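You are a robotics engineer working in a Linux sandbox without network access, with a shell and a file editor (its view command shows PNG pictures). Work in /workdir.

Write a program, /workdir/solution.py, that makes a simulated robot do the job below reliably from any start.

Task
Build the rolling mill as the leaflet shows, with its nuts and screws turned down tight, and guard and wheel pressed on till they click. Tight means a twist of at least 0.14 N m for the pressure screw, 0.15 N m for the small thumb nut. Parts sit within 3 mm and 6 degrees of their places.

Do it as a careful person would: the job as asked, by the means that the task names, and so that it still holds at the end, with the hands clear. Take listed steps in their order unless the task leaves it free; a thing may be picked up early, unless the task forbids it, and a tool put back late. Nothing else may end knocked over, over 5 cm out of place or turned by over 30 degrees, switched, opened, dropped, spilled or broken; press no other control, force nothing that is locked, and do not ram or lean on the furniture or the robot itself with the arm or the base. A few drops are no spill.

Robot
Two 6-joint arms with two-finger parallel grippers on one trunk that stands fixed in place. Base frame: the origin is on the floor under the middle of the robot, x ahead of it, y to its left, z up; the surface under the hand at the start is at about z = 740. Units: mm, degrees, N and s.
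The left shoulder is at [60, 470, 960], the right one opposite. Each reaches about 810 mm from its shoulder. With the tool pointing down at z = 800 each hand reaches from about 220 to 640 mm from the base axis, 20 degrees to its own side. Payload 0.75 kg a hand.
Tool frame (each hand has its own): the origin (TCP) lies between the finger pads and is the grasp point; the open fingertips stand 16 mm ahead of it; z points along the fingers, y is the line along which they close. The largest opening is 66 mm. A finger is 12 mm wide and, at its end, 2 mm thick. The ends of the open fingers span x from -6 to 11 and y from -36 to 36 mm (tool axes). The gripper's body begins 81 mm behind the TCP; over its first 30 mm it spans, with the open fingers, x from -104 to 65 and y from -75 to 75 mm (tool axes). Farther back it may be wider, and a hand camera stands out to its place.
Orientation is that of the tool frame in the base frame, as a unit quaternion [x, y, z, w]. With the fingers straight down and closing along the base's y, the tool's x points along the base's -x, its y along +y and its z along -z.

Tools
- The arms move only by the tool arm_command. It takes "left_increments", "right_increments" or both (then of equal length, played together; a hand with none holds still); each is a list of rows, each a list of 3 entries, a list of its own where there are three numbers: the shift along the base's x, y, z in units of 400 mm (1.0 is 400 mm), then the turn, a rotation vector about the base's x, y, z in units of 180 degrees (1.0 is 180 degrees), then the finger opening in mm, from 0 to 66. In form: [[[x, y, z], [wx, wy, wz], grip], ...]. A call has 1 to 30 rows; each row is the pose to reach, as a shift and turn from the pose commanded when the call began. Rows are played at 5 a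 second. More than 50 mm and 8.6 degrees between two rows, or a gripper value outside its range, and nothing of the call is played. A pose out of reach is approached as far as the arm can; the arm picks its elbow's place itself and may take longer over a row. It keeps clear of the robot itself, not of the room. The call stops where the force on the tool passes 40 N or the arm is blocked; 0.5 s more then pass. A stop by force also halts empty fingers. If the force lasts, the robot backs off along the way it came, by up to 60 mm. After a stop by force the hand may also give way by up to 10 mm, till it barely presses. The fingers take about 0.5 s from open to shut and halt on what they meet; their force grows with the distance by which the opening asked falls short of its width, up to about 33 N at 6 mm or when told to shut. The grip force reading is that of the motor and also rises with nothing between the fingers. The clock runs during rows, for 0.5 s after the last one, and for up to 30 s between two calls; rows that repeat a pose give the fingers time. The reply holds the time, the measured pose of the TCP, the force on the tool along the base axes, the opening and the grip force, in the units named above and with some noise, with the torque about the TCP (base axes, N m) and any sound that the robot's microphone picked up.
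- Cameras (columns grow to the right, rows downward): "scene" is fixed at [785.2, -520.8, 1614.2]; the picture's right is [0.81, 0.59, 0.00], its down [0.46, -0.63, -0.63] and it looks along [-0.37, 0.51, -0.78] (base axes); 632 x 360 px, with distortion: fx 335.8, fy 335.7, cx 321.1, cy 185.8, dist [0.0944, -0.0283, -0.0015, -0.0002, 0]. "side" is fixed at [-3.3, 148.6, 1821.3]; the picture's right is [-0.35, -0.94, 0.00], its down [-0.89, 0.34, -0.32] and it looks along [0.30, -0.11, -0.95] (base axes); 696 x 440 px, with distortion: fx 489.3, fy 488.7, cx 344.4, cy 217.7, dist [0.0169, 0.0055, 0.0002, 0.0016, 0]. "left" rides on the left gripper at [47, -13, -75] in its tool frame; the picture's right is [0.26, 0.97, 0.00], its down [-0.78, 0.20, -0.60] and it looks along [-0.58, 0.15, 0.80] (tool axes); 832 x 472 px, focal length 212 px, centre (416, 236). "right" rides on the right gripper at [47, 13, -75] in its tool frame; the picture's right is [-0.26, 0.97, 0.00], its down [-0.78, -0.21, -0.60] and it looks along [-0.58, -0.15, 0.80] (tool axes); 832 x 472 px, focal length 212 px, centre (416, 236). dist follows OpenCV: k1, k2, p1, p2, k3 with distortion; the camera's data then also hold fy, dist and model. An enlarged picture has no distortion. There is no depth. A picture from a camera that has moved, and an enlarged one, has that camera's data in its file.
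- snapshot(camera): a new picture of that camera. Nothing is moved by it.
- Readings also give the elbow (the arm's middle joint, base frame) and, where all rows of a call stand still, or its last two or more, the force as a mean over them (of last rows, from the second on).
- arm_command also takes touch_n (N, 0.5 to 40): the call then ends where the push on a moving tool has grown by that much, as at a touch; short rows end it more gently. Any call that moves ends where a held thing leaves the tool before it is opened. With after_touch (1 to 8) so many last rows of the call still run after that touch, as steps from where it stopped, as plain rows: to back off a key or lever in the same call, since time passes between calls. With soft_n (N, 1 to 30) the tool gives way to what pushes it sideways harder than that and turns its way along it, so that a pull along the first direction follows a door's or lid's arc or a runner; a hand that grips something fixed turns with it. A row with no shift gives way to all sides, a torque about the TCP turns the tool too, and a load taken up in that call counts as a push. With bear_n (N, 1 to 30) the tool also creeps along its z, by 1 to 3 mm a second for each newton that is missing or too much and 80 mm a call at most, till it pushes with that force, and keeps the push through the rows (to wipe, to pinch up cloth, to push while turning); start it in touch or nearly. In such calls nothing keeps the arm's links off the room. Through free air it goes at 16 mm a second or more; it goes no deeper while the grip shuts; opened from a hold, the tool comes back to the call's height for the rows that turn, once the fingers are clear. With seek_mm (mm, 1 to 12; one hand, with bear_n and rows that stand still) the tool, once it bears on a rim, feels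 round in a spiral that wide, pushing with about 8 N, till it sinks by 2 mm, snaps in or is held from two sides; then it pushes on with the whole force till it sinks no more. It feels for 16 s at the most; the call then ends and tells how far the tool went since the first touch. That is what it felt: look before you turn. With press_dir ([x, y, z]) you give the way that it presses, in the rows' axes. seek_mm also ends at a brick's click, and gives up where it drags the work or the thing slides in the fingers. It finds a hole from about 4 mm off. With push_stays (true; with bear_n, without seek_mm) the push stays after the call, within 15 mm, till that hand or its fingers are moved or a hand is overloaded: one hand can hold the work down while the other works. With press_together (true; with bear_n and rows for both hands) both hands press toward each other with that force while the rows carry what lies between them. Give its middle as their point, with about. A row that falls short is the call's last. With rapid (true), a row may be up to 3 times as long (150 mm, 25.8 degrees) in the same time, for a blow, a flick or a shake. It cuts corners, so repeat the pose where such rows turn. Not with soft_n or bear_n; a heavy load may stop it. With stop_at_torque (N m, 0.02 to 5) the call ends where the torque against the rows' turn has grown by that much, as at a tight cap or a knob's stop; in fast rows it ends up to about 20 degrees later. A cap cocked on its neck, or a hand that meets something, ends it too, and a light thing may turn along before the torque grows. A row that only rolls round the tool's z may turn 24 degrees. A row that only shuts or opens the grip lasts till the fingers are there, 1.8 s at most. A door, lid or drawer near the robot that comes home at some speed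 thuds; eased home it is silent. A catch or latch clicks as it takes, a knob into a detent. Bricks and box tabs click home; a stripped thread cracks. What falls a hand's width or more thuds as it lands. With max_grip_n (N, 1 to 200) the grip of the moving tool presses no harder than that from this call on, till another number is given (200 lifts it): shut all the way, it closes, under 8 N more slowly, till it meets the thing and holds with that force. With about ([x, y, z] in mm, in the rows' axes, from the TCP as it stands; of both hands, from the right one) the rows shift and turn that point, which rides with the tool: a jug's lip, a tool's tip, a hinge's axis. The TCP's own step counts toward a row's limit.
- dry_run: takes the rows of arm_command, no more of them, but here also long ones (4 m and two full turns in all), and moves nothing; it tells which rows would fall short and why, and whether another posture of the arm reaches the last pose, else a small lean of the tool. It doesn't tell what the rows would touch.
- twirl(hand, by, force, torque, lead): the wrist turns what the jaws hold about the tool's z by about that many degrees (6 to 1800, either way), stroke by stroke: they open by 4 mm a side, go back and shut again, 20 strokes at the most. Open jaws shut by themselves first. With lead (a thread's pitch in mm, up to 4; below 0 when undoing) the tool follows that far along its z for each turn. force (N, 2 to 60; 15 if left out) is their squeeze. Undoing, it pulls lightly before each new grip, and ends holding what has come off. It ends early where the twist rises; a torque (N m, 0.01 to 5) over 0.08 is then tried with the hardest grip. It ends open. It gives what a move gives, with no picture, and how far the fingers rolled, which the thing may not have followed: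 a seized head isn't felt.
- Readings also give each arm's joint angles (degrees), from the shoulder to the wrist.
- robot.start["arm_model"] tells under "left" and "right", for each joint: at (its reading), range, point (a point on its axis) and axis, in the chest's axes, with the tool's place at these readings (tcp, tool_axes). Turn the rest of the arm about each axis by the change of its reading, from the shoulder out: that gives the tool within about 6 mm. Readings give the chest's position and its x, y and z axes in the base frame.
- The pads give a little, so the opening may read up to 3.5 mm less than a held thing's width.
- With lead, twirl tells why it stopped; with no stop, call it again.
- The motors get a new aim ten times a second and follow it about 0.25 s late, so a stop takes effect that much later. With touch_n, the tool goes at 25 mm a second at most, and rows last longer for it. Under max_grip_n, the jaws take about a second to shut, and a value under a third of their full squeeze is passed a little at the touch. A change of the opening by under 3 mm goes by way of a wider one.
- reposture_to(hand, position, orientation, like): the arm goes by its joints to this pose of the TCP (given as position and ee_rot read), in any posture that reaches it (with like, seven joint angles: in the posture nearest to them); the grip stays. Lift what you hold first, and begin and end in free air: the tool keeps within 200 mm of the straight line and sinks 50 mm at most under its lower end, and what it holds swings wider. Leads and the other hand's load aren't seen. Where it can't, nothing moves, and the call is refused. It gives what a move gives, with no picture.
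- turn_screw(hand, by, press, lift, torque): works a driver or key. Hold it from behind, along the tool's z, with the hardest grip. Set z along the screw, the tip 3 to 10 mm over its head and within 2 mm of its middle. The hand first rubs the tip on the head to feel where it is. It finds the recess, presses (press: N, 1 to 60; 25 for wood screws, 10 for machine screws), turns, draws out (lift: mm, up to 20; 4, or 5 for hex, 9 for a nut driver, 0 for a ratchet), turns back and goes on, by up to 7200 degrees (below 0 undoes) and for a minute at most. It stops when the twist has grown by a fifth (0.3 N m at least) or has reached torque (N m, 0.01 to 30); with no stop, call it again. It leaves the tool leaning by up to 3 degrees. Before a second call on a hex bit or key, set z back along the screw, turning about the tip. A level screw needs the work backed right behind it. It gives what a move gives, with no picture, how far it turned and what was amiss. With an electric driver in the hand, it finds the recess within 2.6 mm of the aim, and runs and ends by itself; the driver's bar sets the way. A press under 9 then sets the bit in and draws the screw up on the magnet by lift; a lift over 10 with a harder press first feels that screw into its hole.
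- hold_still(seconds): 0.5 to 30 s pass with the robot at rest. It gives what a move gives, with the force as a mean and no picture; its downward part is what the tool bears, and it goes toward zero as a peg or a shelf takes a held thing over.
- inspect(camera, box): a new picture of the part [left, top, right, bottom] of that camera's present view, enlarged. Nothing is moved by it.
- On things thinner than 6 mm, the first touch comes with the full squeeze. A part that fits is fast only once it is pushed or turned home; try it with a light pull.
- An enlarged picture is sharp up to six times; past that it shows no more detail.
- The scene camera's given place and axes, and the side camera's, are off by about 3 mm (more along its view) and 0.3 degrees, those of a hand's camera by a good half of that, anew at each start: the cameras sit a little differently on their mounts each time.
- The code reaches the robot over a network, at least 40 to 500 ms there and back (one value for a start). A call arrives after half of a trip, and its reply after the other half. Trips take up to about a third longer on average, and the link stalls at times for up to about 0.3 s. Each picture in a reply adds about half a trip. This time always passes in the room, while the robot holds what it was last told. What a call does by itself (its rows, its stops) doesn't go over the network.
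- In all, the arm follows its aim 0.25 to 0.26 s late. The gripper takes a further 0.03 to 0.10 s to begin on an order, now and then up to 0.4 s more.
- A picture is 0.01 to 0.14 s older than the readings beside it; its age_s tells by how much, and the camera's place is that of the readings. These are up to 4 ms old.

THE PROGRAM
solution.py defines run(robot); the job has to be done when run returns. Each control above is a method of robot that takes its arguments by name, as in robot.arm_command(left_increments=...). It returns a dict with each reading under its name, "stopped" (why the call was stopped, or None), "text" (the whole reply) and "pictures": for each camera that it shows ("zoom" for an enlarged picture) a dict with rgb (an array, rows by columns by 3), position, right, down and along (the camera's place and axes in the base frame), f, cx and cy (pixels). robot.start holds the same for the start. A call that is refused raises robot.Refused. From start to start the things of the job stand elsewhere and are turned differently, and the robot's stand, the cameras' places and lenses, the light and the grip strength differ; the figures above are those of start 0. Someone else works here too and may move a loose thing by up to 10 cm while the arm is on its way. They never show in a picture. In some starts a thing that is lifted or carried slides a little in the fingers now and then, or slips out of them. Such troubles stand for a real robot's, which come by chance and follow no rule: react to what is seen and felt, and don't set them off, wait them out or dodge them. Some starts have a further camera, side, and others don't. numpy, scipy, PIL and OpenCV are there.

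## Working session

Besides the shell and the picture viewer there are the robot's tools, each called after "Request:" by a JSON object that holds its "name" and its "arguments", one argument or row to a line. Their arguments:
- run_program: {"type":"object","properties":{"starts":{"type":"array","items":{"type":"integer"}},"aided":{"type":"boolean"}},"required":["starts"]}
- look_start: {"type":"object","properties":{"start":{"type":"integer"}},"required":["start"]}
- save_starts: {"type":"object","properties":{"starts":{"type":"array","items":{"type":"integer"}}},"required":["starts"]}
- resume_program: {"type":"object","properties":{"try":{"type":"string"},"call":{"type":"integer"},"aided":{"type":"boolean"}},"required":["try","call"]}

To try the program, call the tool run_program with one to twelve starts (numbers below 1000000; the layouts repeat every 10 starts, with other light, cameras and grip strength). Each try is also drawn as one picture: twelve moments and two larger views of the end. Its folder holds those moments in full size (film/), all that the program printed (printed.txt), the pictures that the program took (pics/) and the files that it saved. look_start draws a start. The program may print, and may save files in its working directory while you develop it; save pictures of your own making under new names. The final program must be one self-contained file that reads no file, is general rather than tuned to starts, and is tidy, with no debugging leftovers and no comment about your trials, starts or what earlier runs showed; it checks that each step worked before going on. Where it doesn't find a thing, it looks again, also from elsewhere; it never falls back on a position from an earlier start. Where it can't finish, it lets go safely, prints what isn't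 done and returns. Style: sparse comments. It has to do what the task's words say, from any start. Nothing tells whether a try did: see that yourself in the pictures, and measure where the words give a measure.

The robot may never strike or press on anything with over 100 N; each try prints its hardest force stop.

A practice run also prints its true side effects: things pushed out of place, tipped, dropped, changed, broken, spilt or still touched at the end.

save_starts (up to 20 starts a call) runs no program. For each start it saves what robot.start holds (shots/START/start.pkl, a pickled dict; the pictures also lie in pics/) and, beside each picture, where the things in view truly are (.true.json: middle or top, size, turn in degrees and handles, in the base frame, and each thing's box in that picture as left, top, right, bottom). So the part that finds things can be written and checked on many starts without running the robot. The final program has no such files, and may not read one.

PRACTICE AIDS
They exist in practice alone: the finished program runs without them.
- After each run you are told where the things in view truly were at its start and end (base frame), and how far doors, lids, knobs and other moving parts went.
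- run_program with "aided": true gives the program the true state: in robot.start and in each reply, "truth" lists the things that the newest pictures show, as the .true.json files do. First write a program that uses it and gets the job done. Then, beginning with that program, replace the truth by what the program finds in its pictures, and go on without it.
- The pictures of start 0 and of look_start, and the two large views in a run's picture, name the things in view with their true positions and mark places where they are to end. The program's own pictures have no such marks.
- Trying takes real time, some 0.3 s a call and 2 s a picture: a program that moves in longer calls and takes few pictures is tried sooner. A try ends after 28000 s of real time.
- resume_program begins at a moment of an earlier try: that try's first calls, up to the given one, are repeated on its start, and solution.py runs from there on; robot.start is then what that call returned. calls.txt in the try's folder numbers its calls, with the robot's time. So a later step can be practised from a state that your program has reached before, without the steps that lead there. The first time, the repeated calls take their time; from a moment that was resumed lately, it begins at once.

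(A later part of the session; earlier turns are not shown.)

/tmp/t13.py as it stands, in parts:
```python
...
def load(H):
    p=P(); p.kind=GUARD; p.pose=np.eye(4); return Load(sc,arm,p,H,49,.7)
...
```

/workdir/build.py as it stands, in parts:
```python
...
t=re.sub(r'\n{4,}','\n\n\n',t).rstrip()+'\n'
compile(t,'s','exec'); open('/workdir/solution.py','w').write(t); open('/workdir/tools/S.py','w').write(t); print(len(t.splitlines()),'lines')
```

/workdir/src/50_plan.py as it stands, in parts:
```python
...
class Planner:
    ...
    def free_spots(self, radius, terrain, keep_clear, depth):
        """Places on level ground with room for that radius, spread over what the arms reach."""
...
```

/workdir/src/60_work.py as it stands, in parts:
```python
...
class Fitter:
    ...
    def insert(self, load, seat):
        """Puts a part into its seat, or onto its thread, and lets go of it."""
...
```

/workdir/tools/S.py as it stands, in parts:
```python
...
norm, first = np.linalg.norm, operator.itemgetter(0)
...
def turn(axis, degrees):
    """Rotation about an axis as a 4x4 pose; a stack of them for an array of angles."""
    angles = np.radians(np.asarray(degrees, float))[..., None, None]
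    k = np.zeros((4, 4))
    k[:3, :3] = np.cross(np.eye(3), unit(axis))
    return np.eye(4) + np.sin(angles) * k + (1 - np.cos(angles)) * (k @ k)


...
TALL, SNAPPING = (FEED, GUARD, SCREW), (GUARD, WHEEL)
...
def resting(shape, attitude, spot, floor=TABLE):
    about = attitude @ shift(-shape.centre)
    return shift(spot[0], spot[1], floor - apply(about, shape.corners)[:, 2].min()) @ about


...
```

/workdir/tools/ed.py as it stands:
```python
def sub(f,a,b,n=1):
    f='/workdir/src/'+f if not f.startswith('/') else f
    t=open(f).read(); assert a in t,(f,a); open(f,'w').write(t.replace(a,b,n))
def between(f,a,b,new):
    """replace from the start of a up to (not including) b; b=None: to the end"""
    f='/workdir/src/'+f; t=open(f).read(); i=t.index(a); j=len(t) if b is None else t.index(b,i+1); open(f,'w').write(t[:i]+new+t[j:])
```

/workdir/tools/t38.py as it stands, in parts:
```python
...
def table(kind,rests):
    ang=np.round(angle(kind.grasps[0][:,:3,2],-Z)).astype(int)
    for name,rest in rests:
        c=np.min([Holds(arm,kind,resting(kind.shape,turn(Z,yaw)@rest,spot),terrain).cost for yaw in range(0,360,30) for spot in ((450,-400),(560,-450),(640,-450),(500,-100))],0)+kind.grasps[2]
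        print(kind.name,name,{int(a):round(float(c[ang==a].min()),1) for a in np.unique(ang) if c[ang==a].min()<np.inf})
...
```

View /workdir/runs/052_start92/film.png

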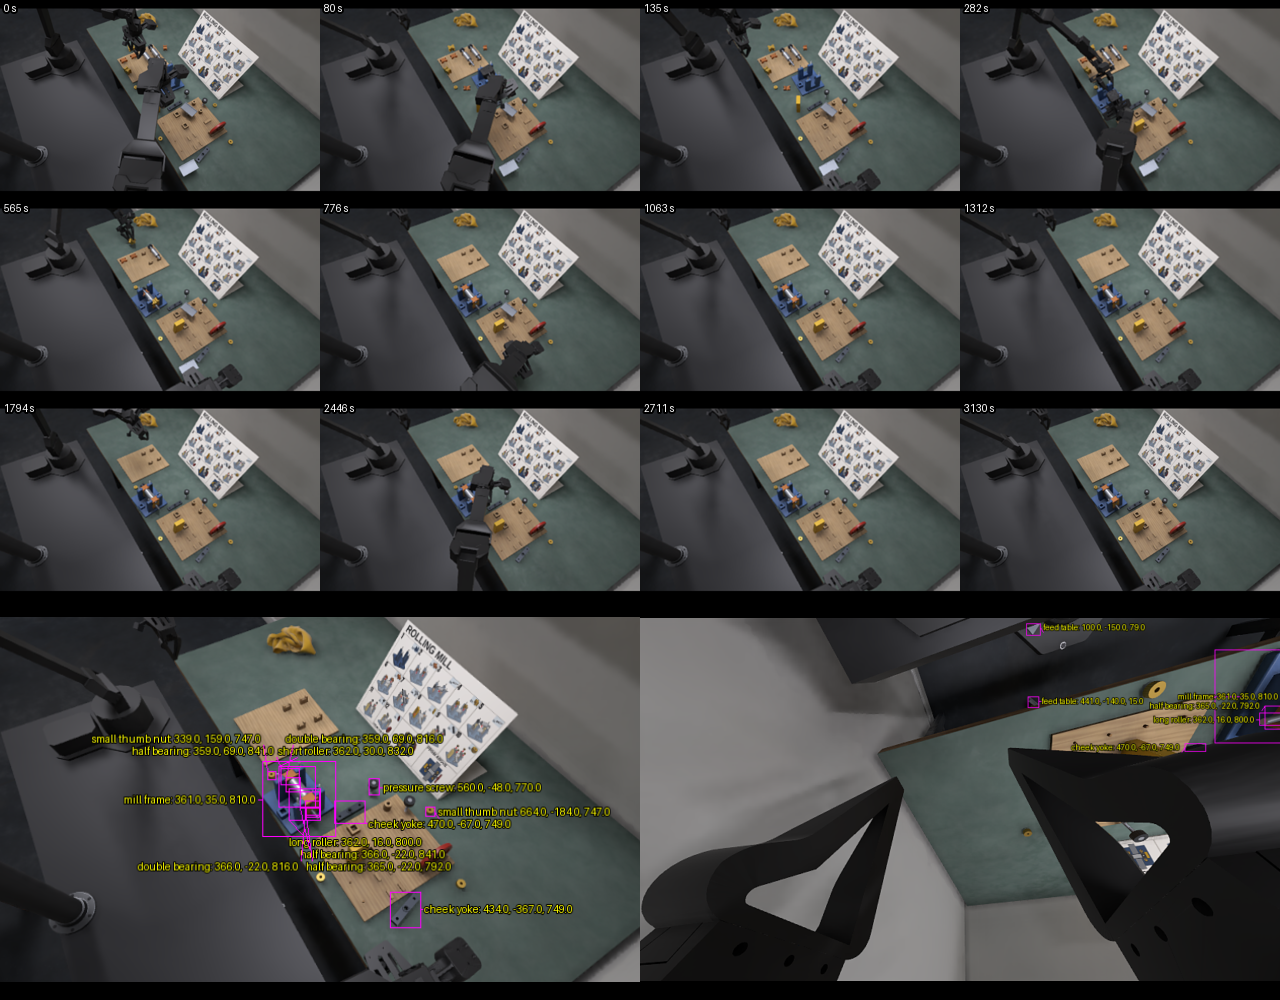

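```bash
cd /workdir/runs/052_start92 && awk '$2>690 && $2<790' calls.txt | awk '{printf "%s:%s:%s ", $1,$2,substr($4,1,4)}' | cut -c1-1500; echo; grep -v "s arm_command$\|s snapshot$\|s inspect$" calls.txt | head -8 | cut -c1-200; python3 - <<'EOF'
import cv2,glob,os,json,numpy as np
t={int(l.split()[0]):float(l.split()[1]) for l in open('calls.txt') if l.split()[0].isdigit()}
ps=sorted((int(os.path.basename(p).split('_')[0]),p) for p in glob.glob('pics/*.png'))
def sheet(lo,hi,name,n=24):
    sel=[(k,p) for k,p in ps if lo<t.get(k,0)<hi]
    print(name,len(sel)); sel=[sel[int(i)] for i in np.linspace(0,len(sel)-1,min(n,len(sel)))]
    ims=[]
    for k,p in sel:
        im=cv2.resize(cv2.imread(p),(300,190),interpolation=cv2.INTER_AREA); cv2.putText(im,f'{os.path.basename(p)[:-4]} {t[k]:.0f}s',(3,14),0,.5,(0,0,255),1); ims.append(im)
    ims+=[ims[0]*0]*(-len(ims)%6)
    cv2.imwrite(name,np.vstack([np.hstack(ims[k:k+6]) for k in range(0,len(ims),6)]))
sheet(715,800,'/workdir/pics/m.png'); sheet(1063,1312,'/workdir/pics/m2.png',30)
EOF
```

```text
469:691.0:arm_ 470:692.0:arm_ 471:693.0:arm_ 472:694.0:arm_ 473:695.8:arm_ 474:699.6:arm_ 475:699.7:insp 476:701.0:arm_ 477:701.9:arm_ 478:704.1:arm_ 479:705.1:arm_ 480:708.2:arm_ 481:708.3:snap 482:708.4:insp 483:708.8:insp 484:713.8:arm_ 485:718.0:arm_ 486:718.1:insp 487:718.4:snap 488:718.6:insp 489:719.8:insp 490:722.0:arm_ 491:723.0:arm_ 492:724.0:arm_ 493:725.0:arm_ 494:726.0:arm_ 495:728.0:arm_ 496:732.4:arm_ 497:736.6:arm_ 498:736.7:insp 499:736.9:snap 500:737.1:insp 501:738.4:arm_ 502:739.4:arm_ 503:740.4:arm_ 504:741.4:arm_ 505:743.2:arm_ 506:747.0:arm_ 507:747.1:insp 508:749.5:arm_ 509:750.5:arm_ 510:752.7:arm_ 511:753.6:arm_ 512:756.7:arm_ 513:756.8:snap 514:757.0:insp 515:757.4:insp 516:763.7:arm_ 517:766.9:arm_ 518:770.1:arm_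 519:771.0:repo 520:771.1:insp 521:771.3:snap 522:771.5:insp 523:774.1:arm_ 524:775.1:arm_ 525:776.1:arm_ 526:777.1:arm_ 527:778.1:arm_ 528:779.1:arm_ 529:780.6:arm_ 530:782.6:arm_ 531:785.7:arm_ 532:788.5:arm_ 533:788.5:insp 534:789.8:arm_ 

17 40.3 s reposture_to
33 75.1 s reposture_to
196 312.4 s reposture_to
519 771.0 s reposture_to
616 907.3 s reposture_to
1791 2750.3 s reposture_to
/workdir/pics/m.png 17
/workdir/pics/m2.png 105
```

View /workdir/pics/m.png

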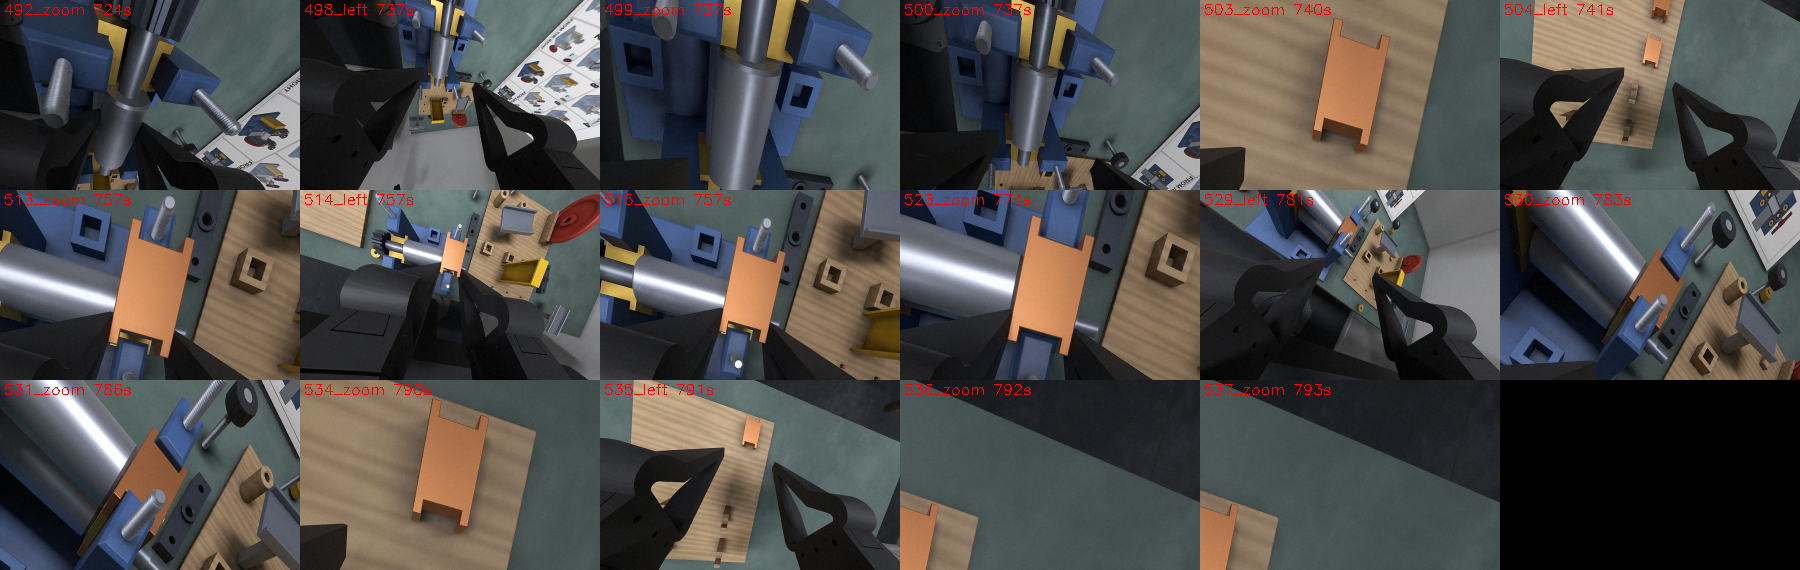

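View /workdir/pics/m2.png

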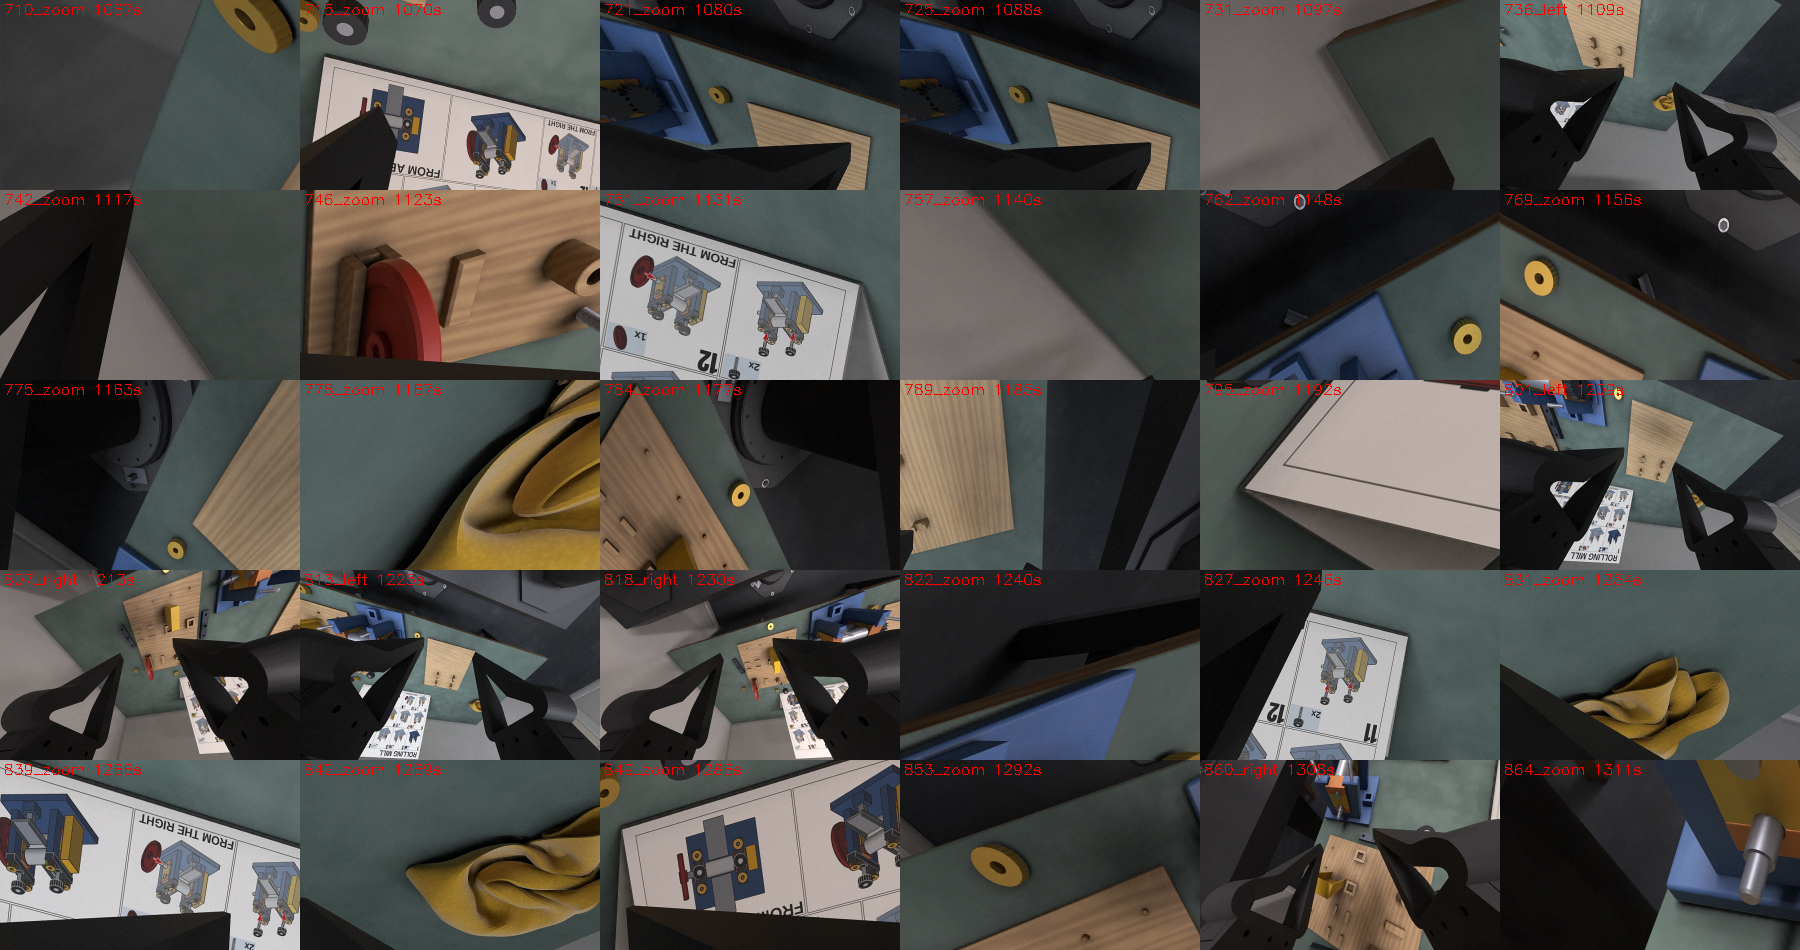

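```bash
cd /workdir/runs/052_start92 && python3 - <<'EOF'
import cv2,glob,os,json,numpy as np
ps=sorted((int(os.path.basename(p).split('_')[0]),p) for p in glob.glob('pics/*.png'))
sel=[(k,p) for k,p in ps if 558<k<665]; print(len(sel))
ims=[]
for k,p in sel[:48]:
    im=cv2.resize(cv2.imread(p),(240,160),interpolation=cv2.INTER_AREA); j=json.load(open(p[:-4]+'.json'))
    cv2.putText(im,f'{os.path.basename(p)[:-4]}',(3,14),0,.5,(0,0,255),1); cv2.putText(im,' '.join(str(int(x)) for x in j['position']),(3,154),0,.5,(0,255,255),1); ims.append(im)
ims+=[ims[0]*0]*(-len(ims)%8)
cv2.imwrite('/workdir/pics/m.png',np.vstack([np.hstack(ims[k:k+8]) for k in range(0,len(ims),8)]))
EOF
```

```text
41
```

View /workdir/pics/m.png

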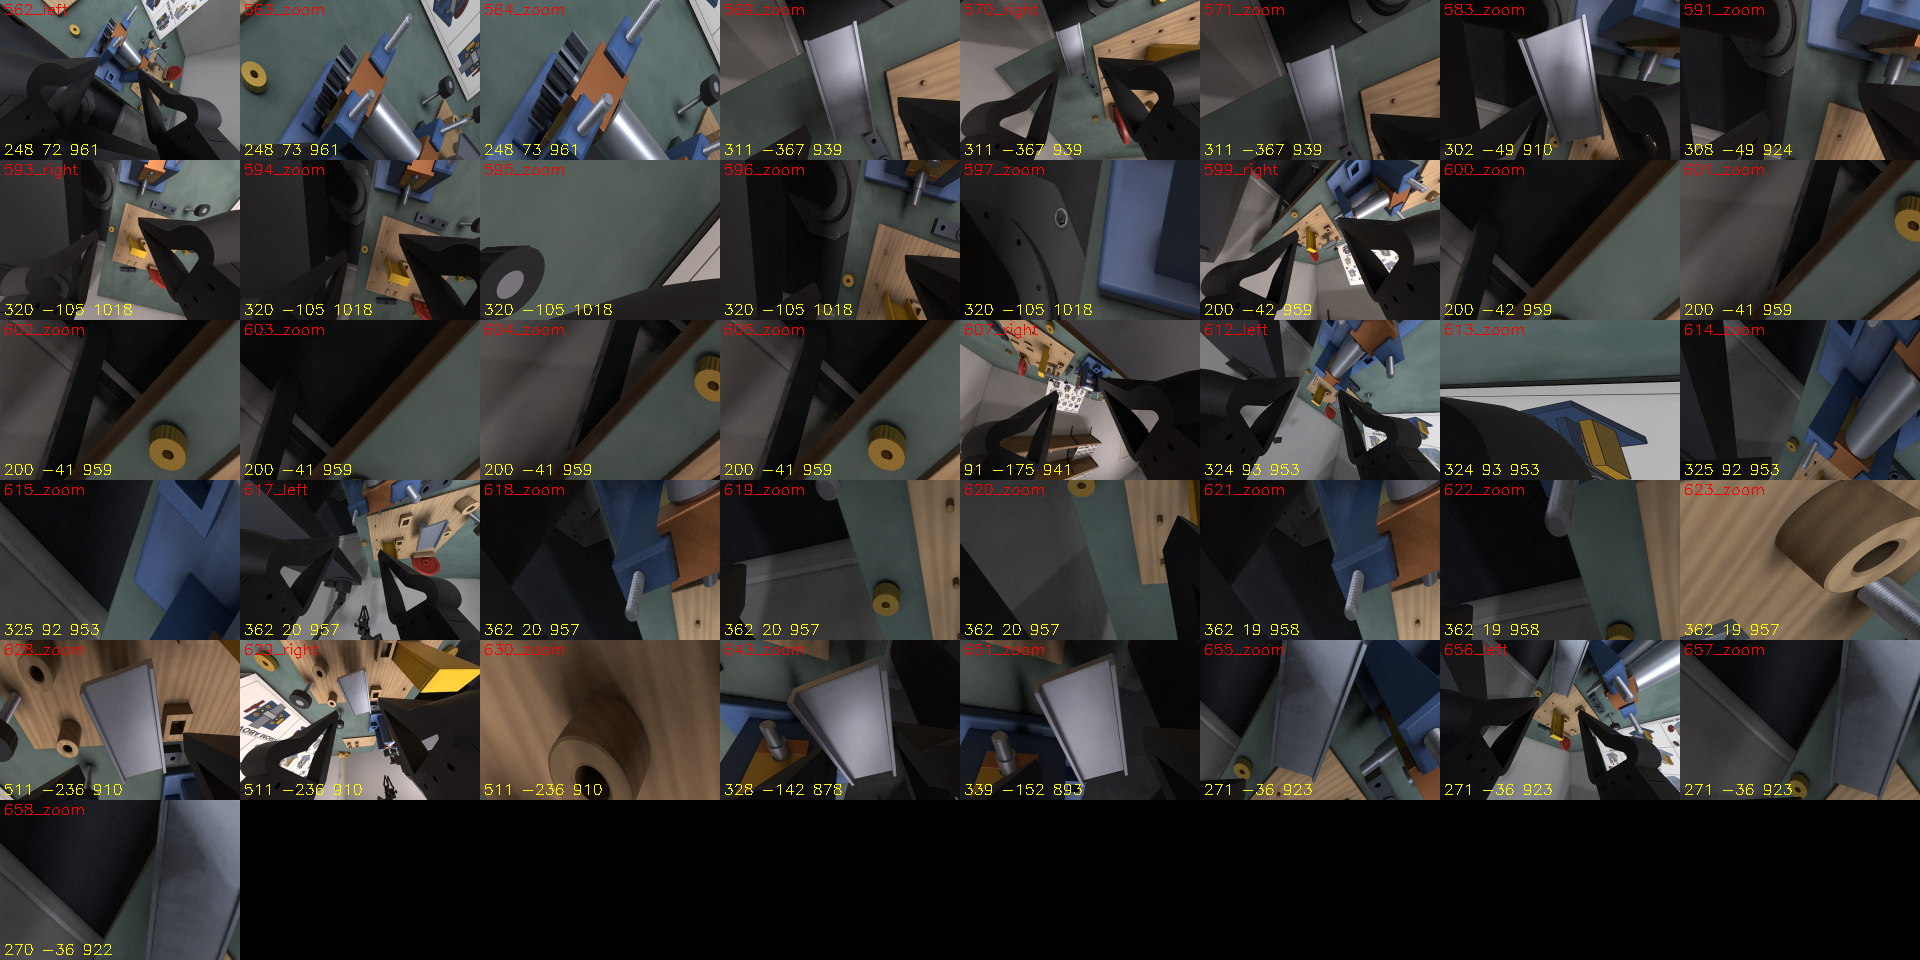

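```bash
cd /workdir && grep -n "    def " src/50_plan.py src/60_work.py | sed -n 1,70p | cut -c1-120; grep -n "def hand_over" -A52 src/60_work.py; grep -n -i "def meeting\|def passing\|def handover\|def meet" -A40 src/50_plan.py | head -70
```

```text
src/50_plan.py:11:    def __init__(self, kind, pose, travel, entry, early=0, thread=0, way=-Z):
src/50_plan.py:15:    def short(self, distance):
src/50_plan.py:76:    def __init__(self, arm, kind, pose, terrain, back=40 * Z, early=0, some=..., near=None, load=None,
src/50_plan.py:123:    def __init__(self, scene):
src/50_plan.py:126:    def at_seat(self, arm, seat, terrain, frame=None, load=None):
src/50_plan.py:134:    def free_spots(self, radius, terrain, keep_clear, depth):
src/50_plan.py:155:    def stops(self, kind, terrain, keep_clear=None, depth=1, rests=None):
src/50_plan.py:166:    def route(self, part, seat, keep_clear=None, frame=None):
src/60_work.py:8:    def __init__(self, scene, arm, part, hold, width, lean):
src/60_work.py:14:    def pose(self):
src/60_work.py:18:    def held(self):
src/60_work.py:21:    def check(self):
src/60_work.py:25:    def measure(self):
src/60_work.py:65:    def far_off(self, fit, view, others, prior):
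src/60_work.py:88:    def __init__(self, load, seat, twin, early):
src/60_work.py:97:    def within(self, short, aside=np.inf):
src/60_work.py:104:    def engage(self, miss):
src/60_work.py:125:    def slip_on(self):
src/60_work.py:137:    def push_home(self, leeway):
src/60_work.py:150:    def withdraw(self):
src/60_work.py:158:    def __init__(self, robot):
src/60_work.py:165:    def standoff(self, arm, tool, terrain, distance=45):
src/60_work.py:173:    def approach(self, arm, part, onward):
src/60_work.py:198:    def pick(self, arm, part, onward):
src/60_work.py:223:    def let_go(self, arm, opening, back=35, way=None):
src/60_work.py:228:    def set_down(self, load, pose):
src/60_work.py:254:    def hover(self, load, seat):
src/60_work.py:268:    def insert(self, load, seat):
src/60_work.py:286:    def sight_seated(self, arm, seat):
src/60_work.py:304:    def gauge(self, seat, most):
src/60_work.py:324:    def unseat(self, seat):
src/60_work.py:333:    def wind_down(self, seat):
src/60_work.py:345:        def say(what): log('  ', what, arm.reply['clock'], 'q7', arm.q[5], 'gap', arm.gap, 'F', arm.f
src/60_work.py:366:    def tighten(self, arm, seat, T):
src/60_work.py:384:    def confirm_down(self, seat):
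src/60_work.py:389:    def press_on(self, seat):
src/60_work.py:416:    def fetch(self, seat):
src/60_work.py:440:    def make_room(self, part):
src/60_work.py:444:        def effort(*but):
src/60_work.py:458:    def clear_away(self, part, keep_clear, frame=None):
src/60_work.py:465:    def recover(self, keep=None):
src/60_work.py:485:    def put_aside(self, load):
src/60_work.py:501:    def persist(self, step, *details):
src/60_work.py:518:    def fallen_into(self, seat):
src/60_work.py:528:    def fit(self, seat):
src/60_work.py:540:    def popped(self):
src/60_work.py:544:    def bring_frame_near(self):
src/60_work.py:553:    def haul(self, haul):
src/60_work.py:579:    def slide(self, holds, end):
src/60_work.py:592:    def get_bearings(self):
src/60_work.py:602:    def leave(self):
```

```bash
cd /workdir/runs/052_start92 && python3 - <<'EOF'
import cv2,glob,os,json,numpy as np
ps=sorted((int(os.path.basename(p).split('_')[0]),p) for p in glob.glob('pics/*.png'))
sel=[(k,p) for k,p in ps if k in (583,591,651,656) or 658<k<682][:9]
ims=[]
for k,p in sel:
    im=cv2.resize(cv2.imread(p),(560,330),interpolation=cv2.INTER_AREA); j=json.load(open(p[:-4]+'.json'))
    cv2.putText(im,f'{os.path.basename(p)[:-4]} '+' '.join(str(int(x)) for x in j['position']),(3,18),0,.6,(0,255,255),1); ims.append(im)
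ims+=[ims[0]*0]*(-len(ims)%3)
cv2.imwrite('/workdir/pics/m.png',np.vstack([np.hstack(ims[k:k+3]) for k in range(0,len(ims),3)]))
EOF
```

```text
(no output)
```

View /workdir/pics/m.png

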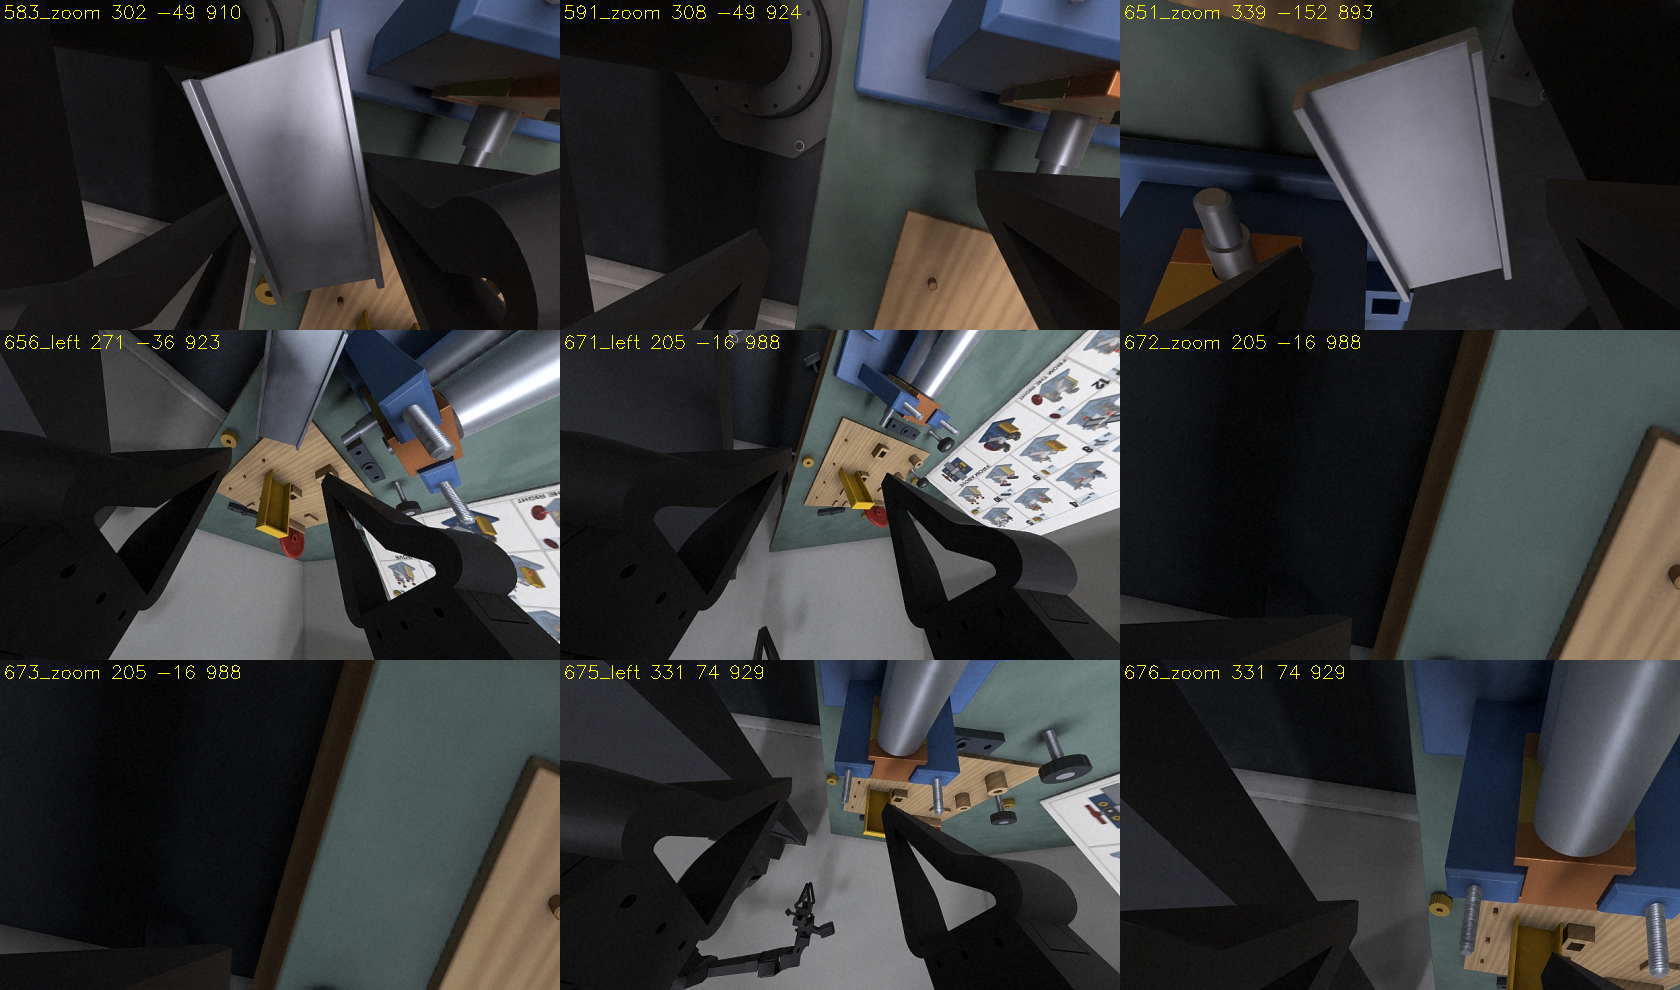

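```bash
cd /workdir && sed -n 120,215p src/50_plan.py; grep -n "edge\b\|EDGE\|\.front" src/*.py | head -20
```

```text
class Planner:
    def __init__(self, scene):
        self.scene = scene

    def at_seat(self, arm, seat, terrain, frame=None, load=None):
        frame = self.scene.frame if frame is None else frame
        back = -frame[:3, :3] @ seat.way * (seat.travel - seat.thread + 20)
        holds = Holds(arm, seat.kind, frame @ seat.short(seat.thread), terrain, back, seat.early, load=load)
        if not load:
            holds.cost += 4 * seat.kind.grasps[3] + 5 * bool(seat.thread) * (1 + holds.tool[:, 2, 2])
        return holds

    def free_spots(self, radius, terrain, keep_clear, depth):
        """Places on level ground with room for that radius, spread over what the arms reach."""
        points = CELLS[::3, ::3].reshape(-1, 2)
        floors = self.scene.floor(points[:, None] + circle((0, 0, 0), Z, radius + 4, 8)[:, :2])
        room = np.array([terrain.height(points, radius + margin) < floors[:, 0] + height
                         for margin, height in ((4, 1), (10, 1), (25, 20), (45, 50), (75, 90))])
        able = (room[0] & (np.ptp(floors, axis=1) == 0) & (abs(points[:, 1]) < 500)
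                & (sample(self.scene.inland, points) > radius + 20))
        if keep_clear is not None:
            able &= KDTree(keep_clear[:, :2]).query(points)[0] > radius + 25
            able &= Delaunay(keep_clear[keep_clear[:, 2] < TABLE + 1, :2]).find_simplex(points) < 0
        reach = np.transpose([norm(points - arm.shoulder[:2], axis=1) for arm in self.scene.arms])
        base = np.where(able, abs(reach - 450).min(1) / 100 - 2 * room.sum(0) + (floors[:, 0] > TABLE), np.inf)
        spots = []
        for wish in ((520, 520), (470, 630), (630, 470), (545, 620), (620, 545), (440, 1100), (1100, 440)) * depth:
            cost = base + (np.maximum(reach - wish, 0) ** 2).sum(1) / 900
            if cost.min() < np.inf:
                spots.append(np.r_[points[cost.argmin()], floors[cost.argmin(), 0]])
                base[norm(points - spots[-1][:2], axis=1) < 28] = np.inf
        return spots

    def stops(self, kind, terrain, keep_clear=None, depth=1, rests=None):
        """Poses in which a part can be set down on its way."""
        shape, stops = kind.shape, []
        for rest, yaws in kind.rests[:kind.steady] if rests is None else rests:
            corners = apply(resting(shape, rest, (0, 0), 0), shape.corners)
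            foot = corners[corners[:, 2] < (40 if keep_clear is None else np.inf), :2]
            stops += [resting(shape, turn(Z, yaw) @ rest, spot, spot[2])
                      for spot in self.free_spots(int(norm(foot, axis=1).max()), terrain, keep_clear, depth)
                      for yaw in range(0, yaws, 30)]
        return [T for T in stops if terrain.room(T, shape.points[::5], 4) > -1]

    def route(self, part, seat, keep_clear=None, frame=None):
        """The cost of taking a part to its seat, the arm for the first leg, and where that leg ends.

        With some points to keep clear, the first leg ends on the table and away from them.
        """
        kind, arms, terrain = part.kind, self.scene.arms, self.scene.terrain([part])
        pose, poor = self.scene.bedded(part), kind.grasps[2]
        site = (terrain, None) if frame is None else (Terrain(self.scene.backdrop, []), frame)
        start = np.array([pickings(arm, kind, pose, terrain).cost + poor for arm in arms])
        end = np.array([self.at_seat(arm, seat, *site).cost + poor for arm in arms])
        routes = [(np.inf, None, None)]
        if keep_clear is None:
            routes += zip((start + end - poor).min(1), arms, [seat] * 2)
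        some = np.union1d(np.arange(0, len(poor), min(len(poor) // 350 * 2 + 1, 9)), np.argsort(np.r_[start, end])[:, :6])
        start, end, poor = start[:, some], end[:, some], poor[some]
        for depth, enough in ((1, TRANSFER + 4), (4, 4 * TRANSFER + 4), (5, np.inf)):
            if min(routes, key=first)[0] < enough or start.min() == np.inf:
                break
            rests = kind.rests[:kind.steady and kind.steady + depth // 5]
            rests += [(turn(X, tilt), 360) for tilt in kind.tips[:depth > 1]]
            if stops := self.stops(kind, terrain, keep_clear, depth, rests):
                halts, starts = np.zeros((2, len(stops), *start.shape))
                for k, (T, landed) in enumerate(zip(stops, map(kind.settled, stops))):
                    halts[k] = [Holds(arm, kind, T, terrain, some=some).cost for arm in arms]
                    starts[k] = halts[k] if landed is T else [Holds(arm, kind, landed, terrain, some=some).cost + 3
                                                              for arm in arms]
                onward = end
                for _ in range(3):
                    to_go = (starts + onward).min((1, 2)) + TRANSFER
                    onward = np.minimum(end, (halts + to_go[:, None, None]).min(0) + poor)
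                totals = (halts + start).min(2) + np.minimum(to_go, np.inf if keep_clear is None else 50)[:, None]
                stop, arm = np.unravel_index(totals.argmin(), totals.shape)
                routes.append((totals.min(), arms[arm], stops[stop]))
        return min(routes, key=first)
src/10_shape.py:89:        """The edge points seen from eye, and the directions of their edges."""
src/20_vision.py:46:        """Visible edge points, their pixels and normals, and the share of edges not hidden."""
src/20_vision.py:215:    """For eight edge slants, how much each pixel lies on such an edge."""
src/50_plan.py:36:    return np.concatenate([shift(point) @ turn(X, rolls) @ turn(Y, slant) @ DOWN @ turn(Z, spin) @ shift(-edge, 0, -16)
src/50_plan.py:37:                           for slant in slants for spin, edge in ((0, 10), (180, -2.5))])
```

```bash
cd /workdir && grep -n "free_spots\|\.stops(\|inland" src/*.py | cut -c1-190; sed -n 485,500p src/60_work.py; ls runs/*/hauled.pkl | tr '\n' ' '; python3 - <<'EOF'
import sys; sys.path.insert(0,'/workdir/tools')
from ed import *
sub('50_plan.py','''    def free_spots(self, radius, terrain, keep_clear, depth):
        """Places on level ground with room for that radius, spread over what the arms reach."""''','''    def free_spots(self, radius, height, terrain, keep_clear, depth):
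        """Places on level ground with room for that radius, spread over what the arms reach.

        Except in the deepest search, a thing of that height that fell over there would stay on the table.
        """''')
sub('50_plan.py','''floors[:, 0] + height
                         for margin, height in''','''floors[:, 0] + rise
                         for margin, rise in''')
sub('50_plan.py','''points) > radius + 20))''','''points) > max(radius, height * (depth < 5)) + 20))''')
sub('50_plan.py','''            stops += [resting(shape, turn(Z, yaw) @ rest, spot, spot[2])
                      for spot in self.free_spots(int(norm(foot, axis=1).max()), terrain, keep_clear, depth)
''','''            radius, height = int(norm(foot, axis=1).max()), corners[:, 2].max() * (kind in TALL)
            stops += [resting(shape, turn(Z, yaw) @ rest, spot, spot[2])
                      for spot in self.free_spots(radius, height, terrain, keep_clear, depth)
''')
EOF
python3 build.py mains/m7.py; python3 tools/lint.py; cat mains/m7.py | head -30; cat tools/mock.py | tail -25; tail -32 src/60_work.py; ls src
```

```text
src/40_scene.py:18:        self.inland, self.busy, self.load, self.unsure = None, None, None, False
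src/42_survey.py:6:        if self.inland is not None:
src/42_survey.py:7:            near &= sample(self.inland, ground) > 0
src/42_survey.py:158:        self.inland = CELL * cv2.distanceTransform(grown(top, 1), cv2.DIST_L2, 5)
src/50_plan.py:134:    def free_spots(self, radius, terrain, keep_clear, depth):
src/50_plan.py:141:                & (sample(self.scene.inland, points) > radius + 20))
src/50_plan.py:162:                      for spot in self.free_spots(int(norm(foot, axis=1).max()), terrain, keep_clear, depth)
src/50_plan.py:186:            if stops := self.stops(kind, terrain, keep_clear, depth, rests):
src/55_haul.py:10:        footing = sample(self.scene.inland, apply(frames, FRAME_FEET))
src/55_haul.py:34:        clear = (fixed.height(rims, 9) < TABLE + 1).all(1) & (sample(scene.inland, paths[:, -1, :3, 3]) > 44)
src/60_work.py:493:        for stops in (planner.stops(kind, terrain) + origin, planner.stops(kind, terrain, depth=4),
src/60_work.py:494:                      planner.stops(kind, terrain, rests=anyhow)):
src/dev.py:25:                    ncalls=getattr(f.robot, 'ncalls', 0), backdrop=sc.backdrop, inland=sc.inland, busy=sc.busy and sc.arms.index(sc.busy), decoys=sc.decoys,
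src/dev.py:35:    sc.frames, sc.sightings, sc.backdrop, sc.inland = s['frames'], s['sightings'], s['backdrop'], s['inland']
    def put_aside(self, load):
        """Sets a part down as it rests best, or back where it was, or else as it happens to be held.

        The wheel only goes back into its rack: lying flat, it would offer no grip.
        """
        kind, terrain, planner = load.kind, self.scene.terrain(), self.planner
        origin = [load.origin] * bool(norm((load.origin - self.scene.frame)[:2, 3]) > 110)
        anyhow = [(placed(DOWN @ load.hold, 0), 360)] * (kind is not WHEEL or self.leaving)
        for stops in (planner.stops(kind, terrain) + origin, planner.stops(kind, terrain, depth=4),
                      planner.stops(kind, terrain, rests=anyhow)):
            costs = [Holds(load.arm, kind, T, terrain, load=load).cost[0] + norm((T - load.pose)[:3, 3]) / 100
                     - 9 * (T is load.origin and kind in (LONG, SHORT)) for T in stops]
            if min(costs, default=np.inf) < np.inf:
                return self.set_down(load, stops[np.argmin(costs)])
        raise Trouble(f'there is no place to put the {kind.name} down')

runs/016_start16/hauled.pkl runs/019_start16/hauled.pkl runs/024_start25/hauled.pkl runs/036_start30/hauled.pkl runs/036_start31/hauled.pkl runs/036_start33/hauled.pkl runs/036_start39/hauled.pkl runs/038_start42/hauled.pkl runs/038_start44/hauled.pkl runs/038_start45/hauled.pkl runs/038_start46/hauled.pkl runs/039_start43/hauled.pkl runs/039_start47/hauled.pkl runs/039_start48/hauled.pkl runs/039_start52/hauled.pkl runs/040_start41/hauled.pkl runs/040_start49/hauled.pkl runs/040_start50/hauled.pkl runs/040_start53/hauled.pkl runs/041_start54/hauled.pkl runs/041_start55/hauled.pkl runs/041_start56/hauled.pkl runs/041_start57/hauled.pkl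 runs/042_start51/hauled.pkl runs/042_start58/hauled.pkl runs/042_start59/hauled.pkl runs/042_start60/hauled.pkl runs/043_start62/hauled.pkl runs/043_start63/hauled.pkl runs/043_start67/hauled.pkl runs/043_start69/hauled.pkl runs/044_start61/hauled.pkl runs/044_start64/hauled.pkl runs/044_start65/hauled.pkl runs/044_start66/hauled.pkl runs/046_start68/hauled.pkl runs/046_start70/hauled.pkl runs/046_start72/hauled.pkl runs/046_start76/hauled.pkl runs/047_start71/hauled.pkl runs/047_start73/hauled.pkl runs/047_start74/hauled.pkl runs/047_start75/hauled.pkl runs/047_start77/hauled.pkl runs/047_start78/hauled.pkl runs/047_start79/hauled.pkl runs/047_start80/hauled.pkl 2794 lines
attribute? holds items 2739


def run(robot):
    f=Fitter(Counting(robot)); sc=f.scene
    def go():
        f.persist(f.get_bearings); log('missing',[k.name for k in sc.missing()],[(p.kind.name[:5],p.middle.round().tolist(),round(float(p.quality),2),round(float(min(p.lead,999)))) for p in sc.parts])
        save_state(f,'surveyed')
        try: f.persist(f.bring_frame_near)
        except Trouble as t: log('FAILED haul',t)
        save_state(f,'hauled'); fails=0; left=list(SEATS)
        while left:
            seat=left[0]; i=SEATS.index(seat)
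            try: f.persist(f.fit,seat); log('DONE',i,seat.kind.name,max(a.reply['clock'] for a in sc.arms))
            except Trouble as t:
                log('FAILED',i,seat.kind.name,t); print('FAILED',i,t); fails+=1; save_state(f,f'failed{i}')
                if fails>1 or i<6 or i==19: break
                f.recover(None); sc.sounds.clear()
            left[:1]=f.popped()
        f.leave(); print('END',len(f.fitted),fails)
    guarded(go)
        r=dict(clock=s.clock,stopped=None,text='heard: snap' if s.snap else '')
        for a in s.sc.arms:
            n=a.name; T=a.fk(a.ik(s.T[n])+sag(a.ik(s.T[n])))
            r.update({n+'_position':T[:3,3],n+'_ee_rot':Rotation.from_matrix(T[:3,:3]).as_quat(),n+'_finger_gap':s.gap[n],n+'_ft_force':[0,0,0],n+'_torque':[0,0,.4],n+'_joint angles':[0]*7})
        return r
    def arm_command(s,**k):
        for n in s.T:
            if n+'_increments' in k:
                rows=k[n+'_increments']; assert 0<len(rows)<=30; d,w,g=rows[-1]; s.T[n]=nudged(s.T[n],np.r_[np.array(w)*180,np.array(d)*400]); s.gap[n]=max(g,s.width); s.clock+=len(rows)/5+.5
        return s.reply()
    def reposture_to(s,hand,position,orientation,like):
        T=shift(position); T[:3,:3]=Rotation.from_quat(orientation).as_matrix(); s.T[hand]=T; return s.reply()
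if __name__=='__main__':
    f=state_of('/workdir/runs/'+sys.argv[1]+'.pkl'); sc=f.scene; rb=Ideal(sc); f.robot=sc.robot=rb
    for a in sc.arms: a.robot=rb; a.reply=rb.reply()
    S.stiction=lambda q:np.full(6,1e-3)
    S.log=lambda *a:(print(*[np.round(x,1) if isinstance(x,(float,np.ndarray)) else x for x in a]) if re.match(sys.argv[3] if len(sys.argv)>3 else 'TROUBLE|route',a[0].strip()) else None)
    Scene.sight_frame=lambda s,*a,**k:s.frame; Scene.examine=lambda *a,**k:True; Scene.review=lambda *a:None; Scene.make_sure=lambda *a:True
    Load.measure=lambda s:True; Arm.holds=lambda s,w:True; Fitter.gauge=lambda s,seat,m:(s.scene.frame,6)
    for i in eval(sys.argv[2]):
        seat=SEATS[i]; rb.snap=seat.kind is GUARD
        if seat.thread: f.persist(lambda:f.insert(f.fetch(seat),seat))
        else: f.persist(f.insert,f.fetch(seat),seat)
        print('done',i,round(rb.clock))
    f.leave()
        last.jaws(OPEN)
        scene.refind_frame(last)

    def slide(self, holds, end):
        """Moves the gripped frame, tug after tug while it gains, till the hands have it at end."""
        scene, frame, pace, left = self.scene, self.scene.frame, 1, [np.inf] * 3
        for _ in range(40):
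            left.append(norm(step_between(frame, end) / [2.5, 2.5, 2.5, 4, 4, 4]))
            if not 1 < left[-1] < left[-4] - 0.5 or min(arm.gap for arm in holds) < 12:
                break
            moves = blend(frame, end, int(left[-1] / pace) + 1) @ inv(frame)
            whole = send({arm: arm.aims(arm.joints(moves @ arm.goal, arm.want)) for arm in holds})
            frame, pace = levelled(sum(arm.pose @ hold for arm, hold in holds.items()) / 2), 1 if whole else 2
            log('   haul', step_between(end, frame), *[(step_between(arm.goal, arm.pose)[3:], arm.force, arm.gap) for arm in holds])  # DEV
        scene.frames.append(frame)

    def get_bearings(self):
        """Finds the frame, works out from it how each arm truly stands, and surveys the table."""
        scene = self.scene
        for arm in scene.arms:
            scene.park(arm)
        for arm in scene.arms:
            scene.find_frame(arm, [T[:2, 3] for T in scene.frames[-1:]] + list(FRAME_SPOTS), moved=not scene.frames)
            scene.calibrate(arm)
        scene.survey()

    def leave(self):
        """Ends with the hands empty and clear of the work."""
        self.leaving = True
        if self.scene.load:
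            self.persist(self.recover)
        self.persist(lambda: self.scene.park(self.scene.busy))
00_head.py
10_shape.py
12_models.py
14_kinds.py
20_vision.py
25_finding.py
30_arm.py
35_terrain.py
40_scene.py
42_survey.py
50_plan.py
55_haul.py
60_work.py
90_run.py
dev.py
```

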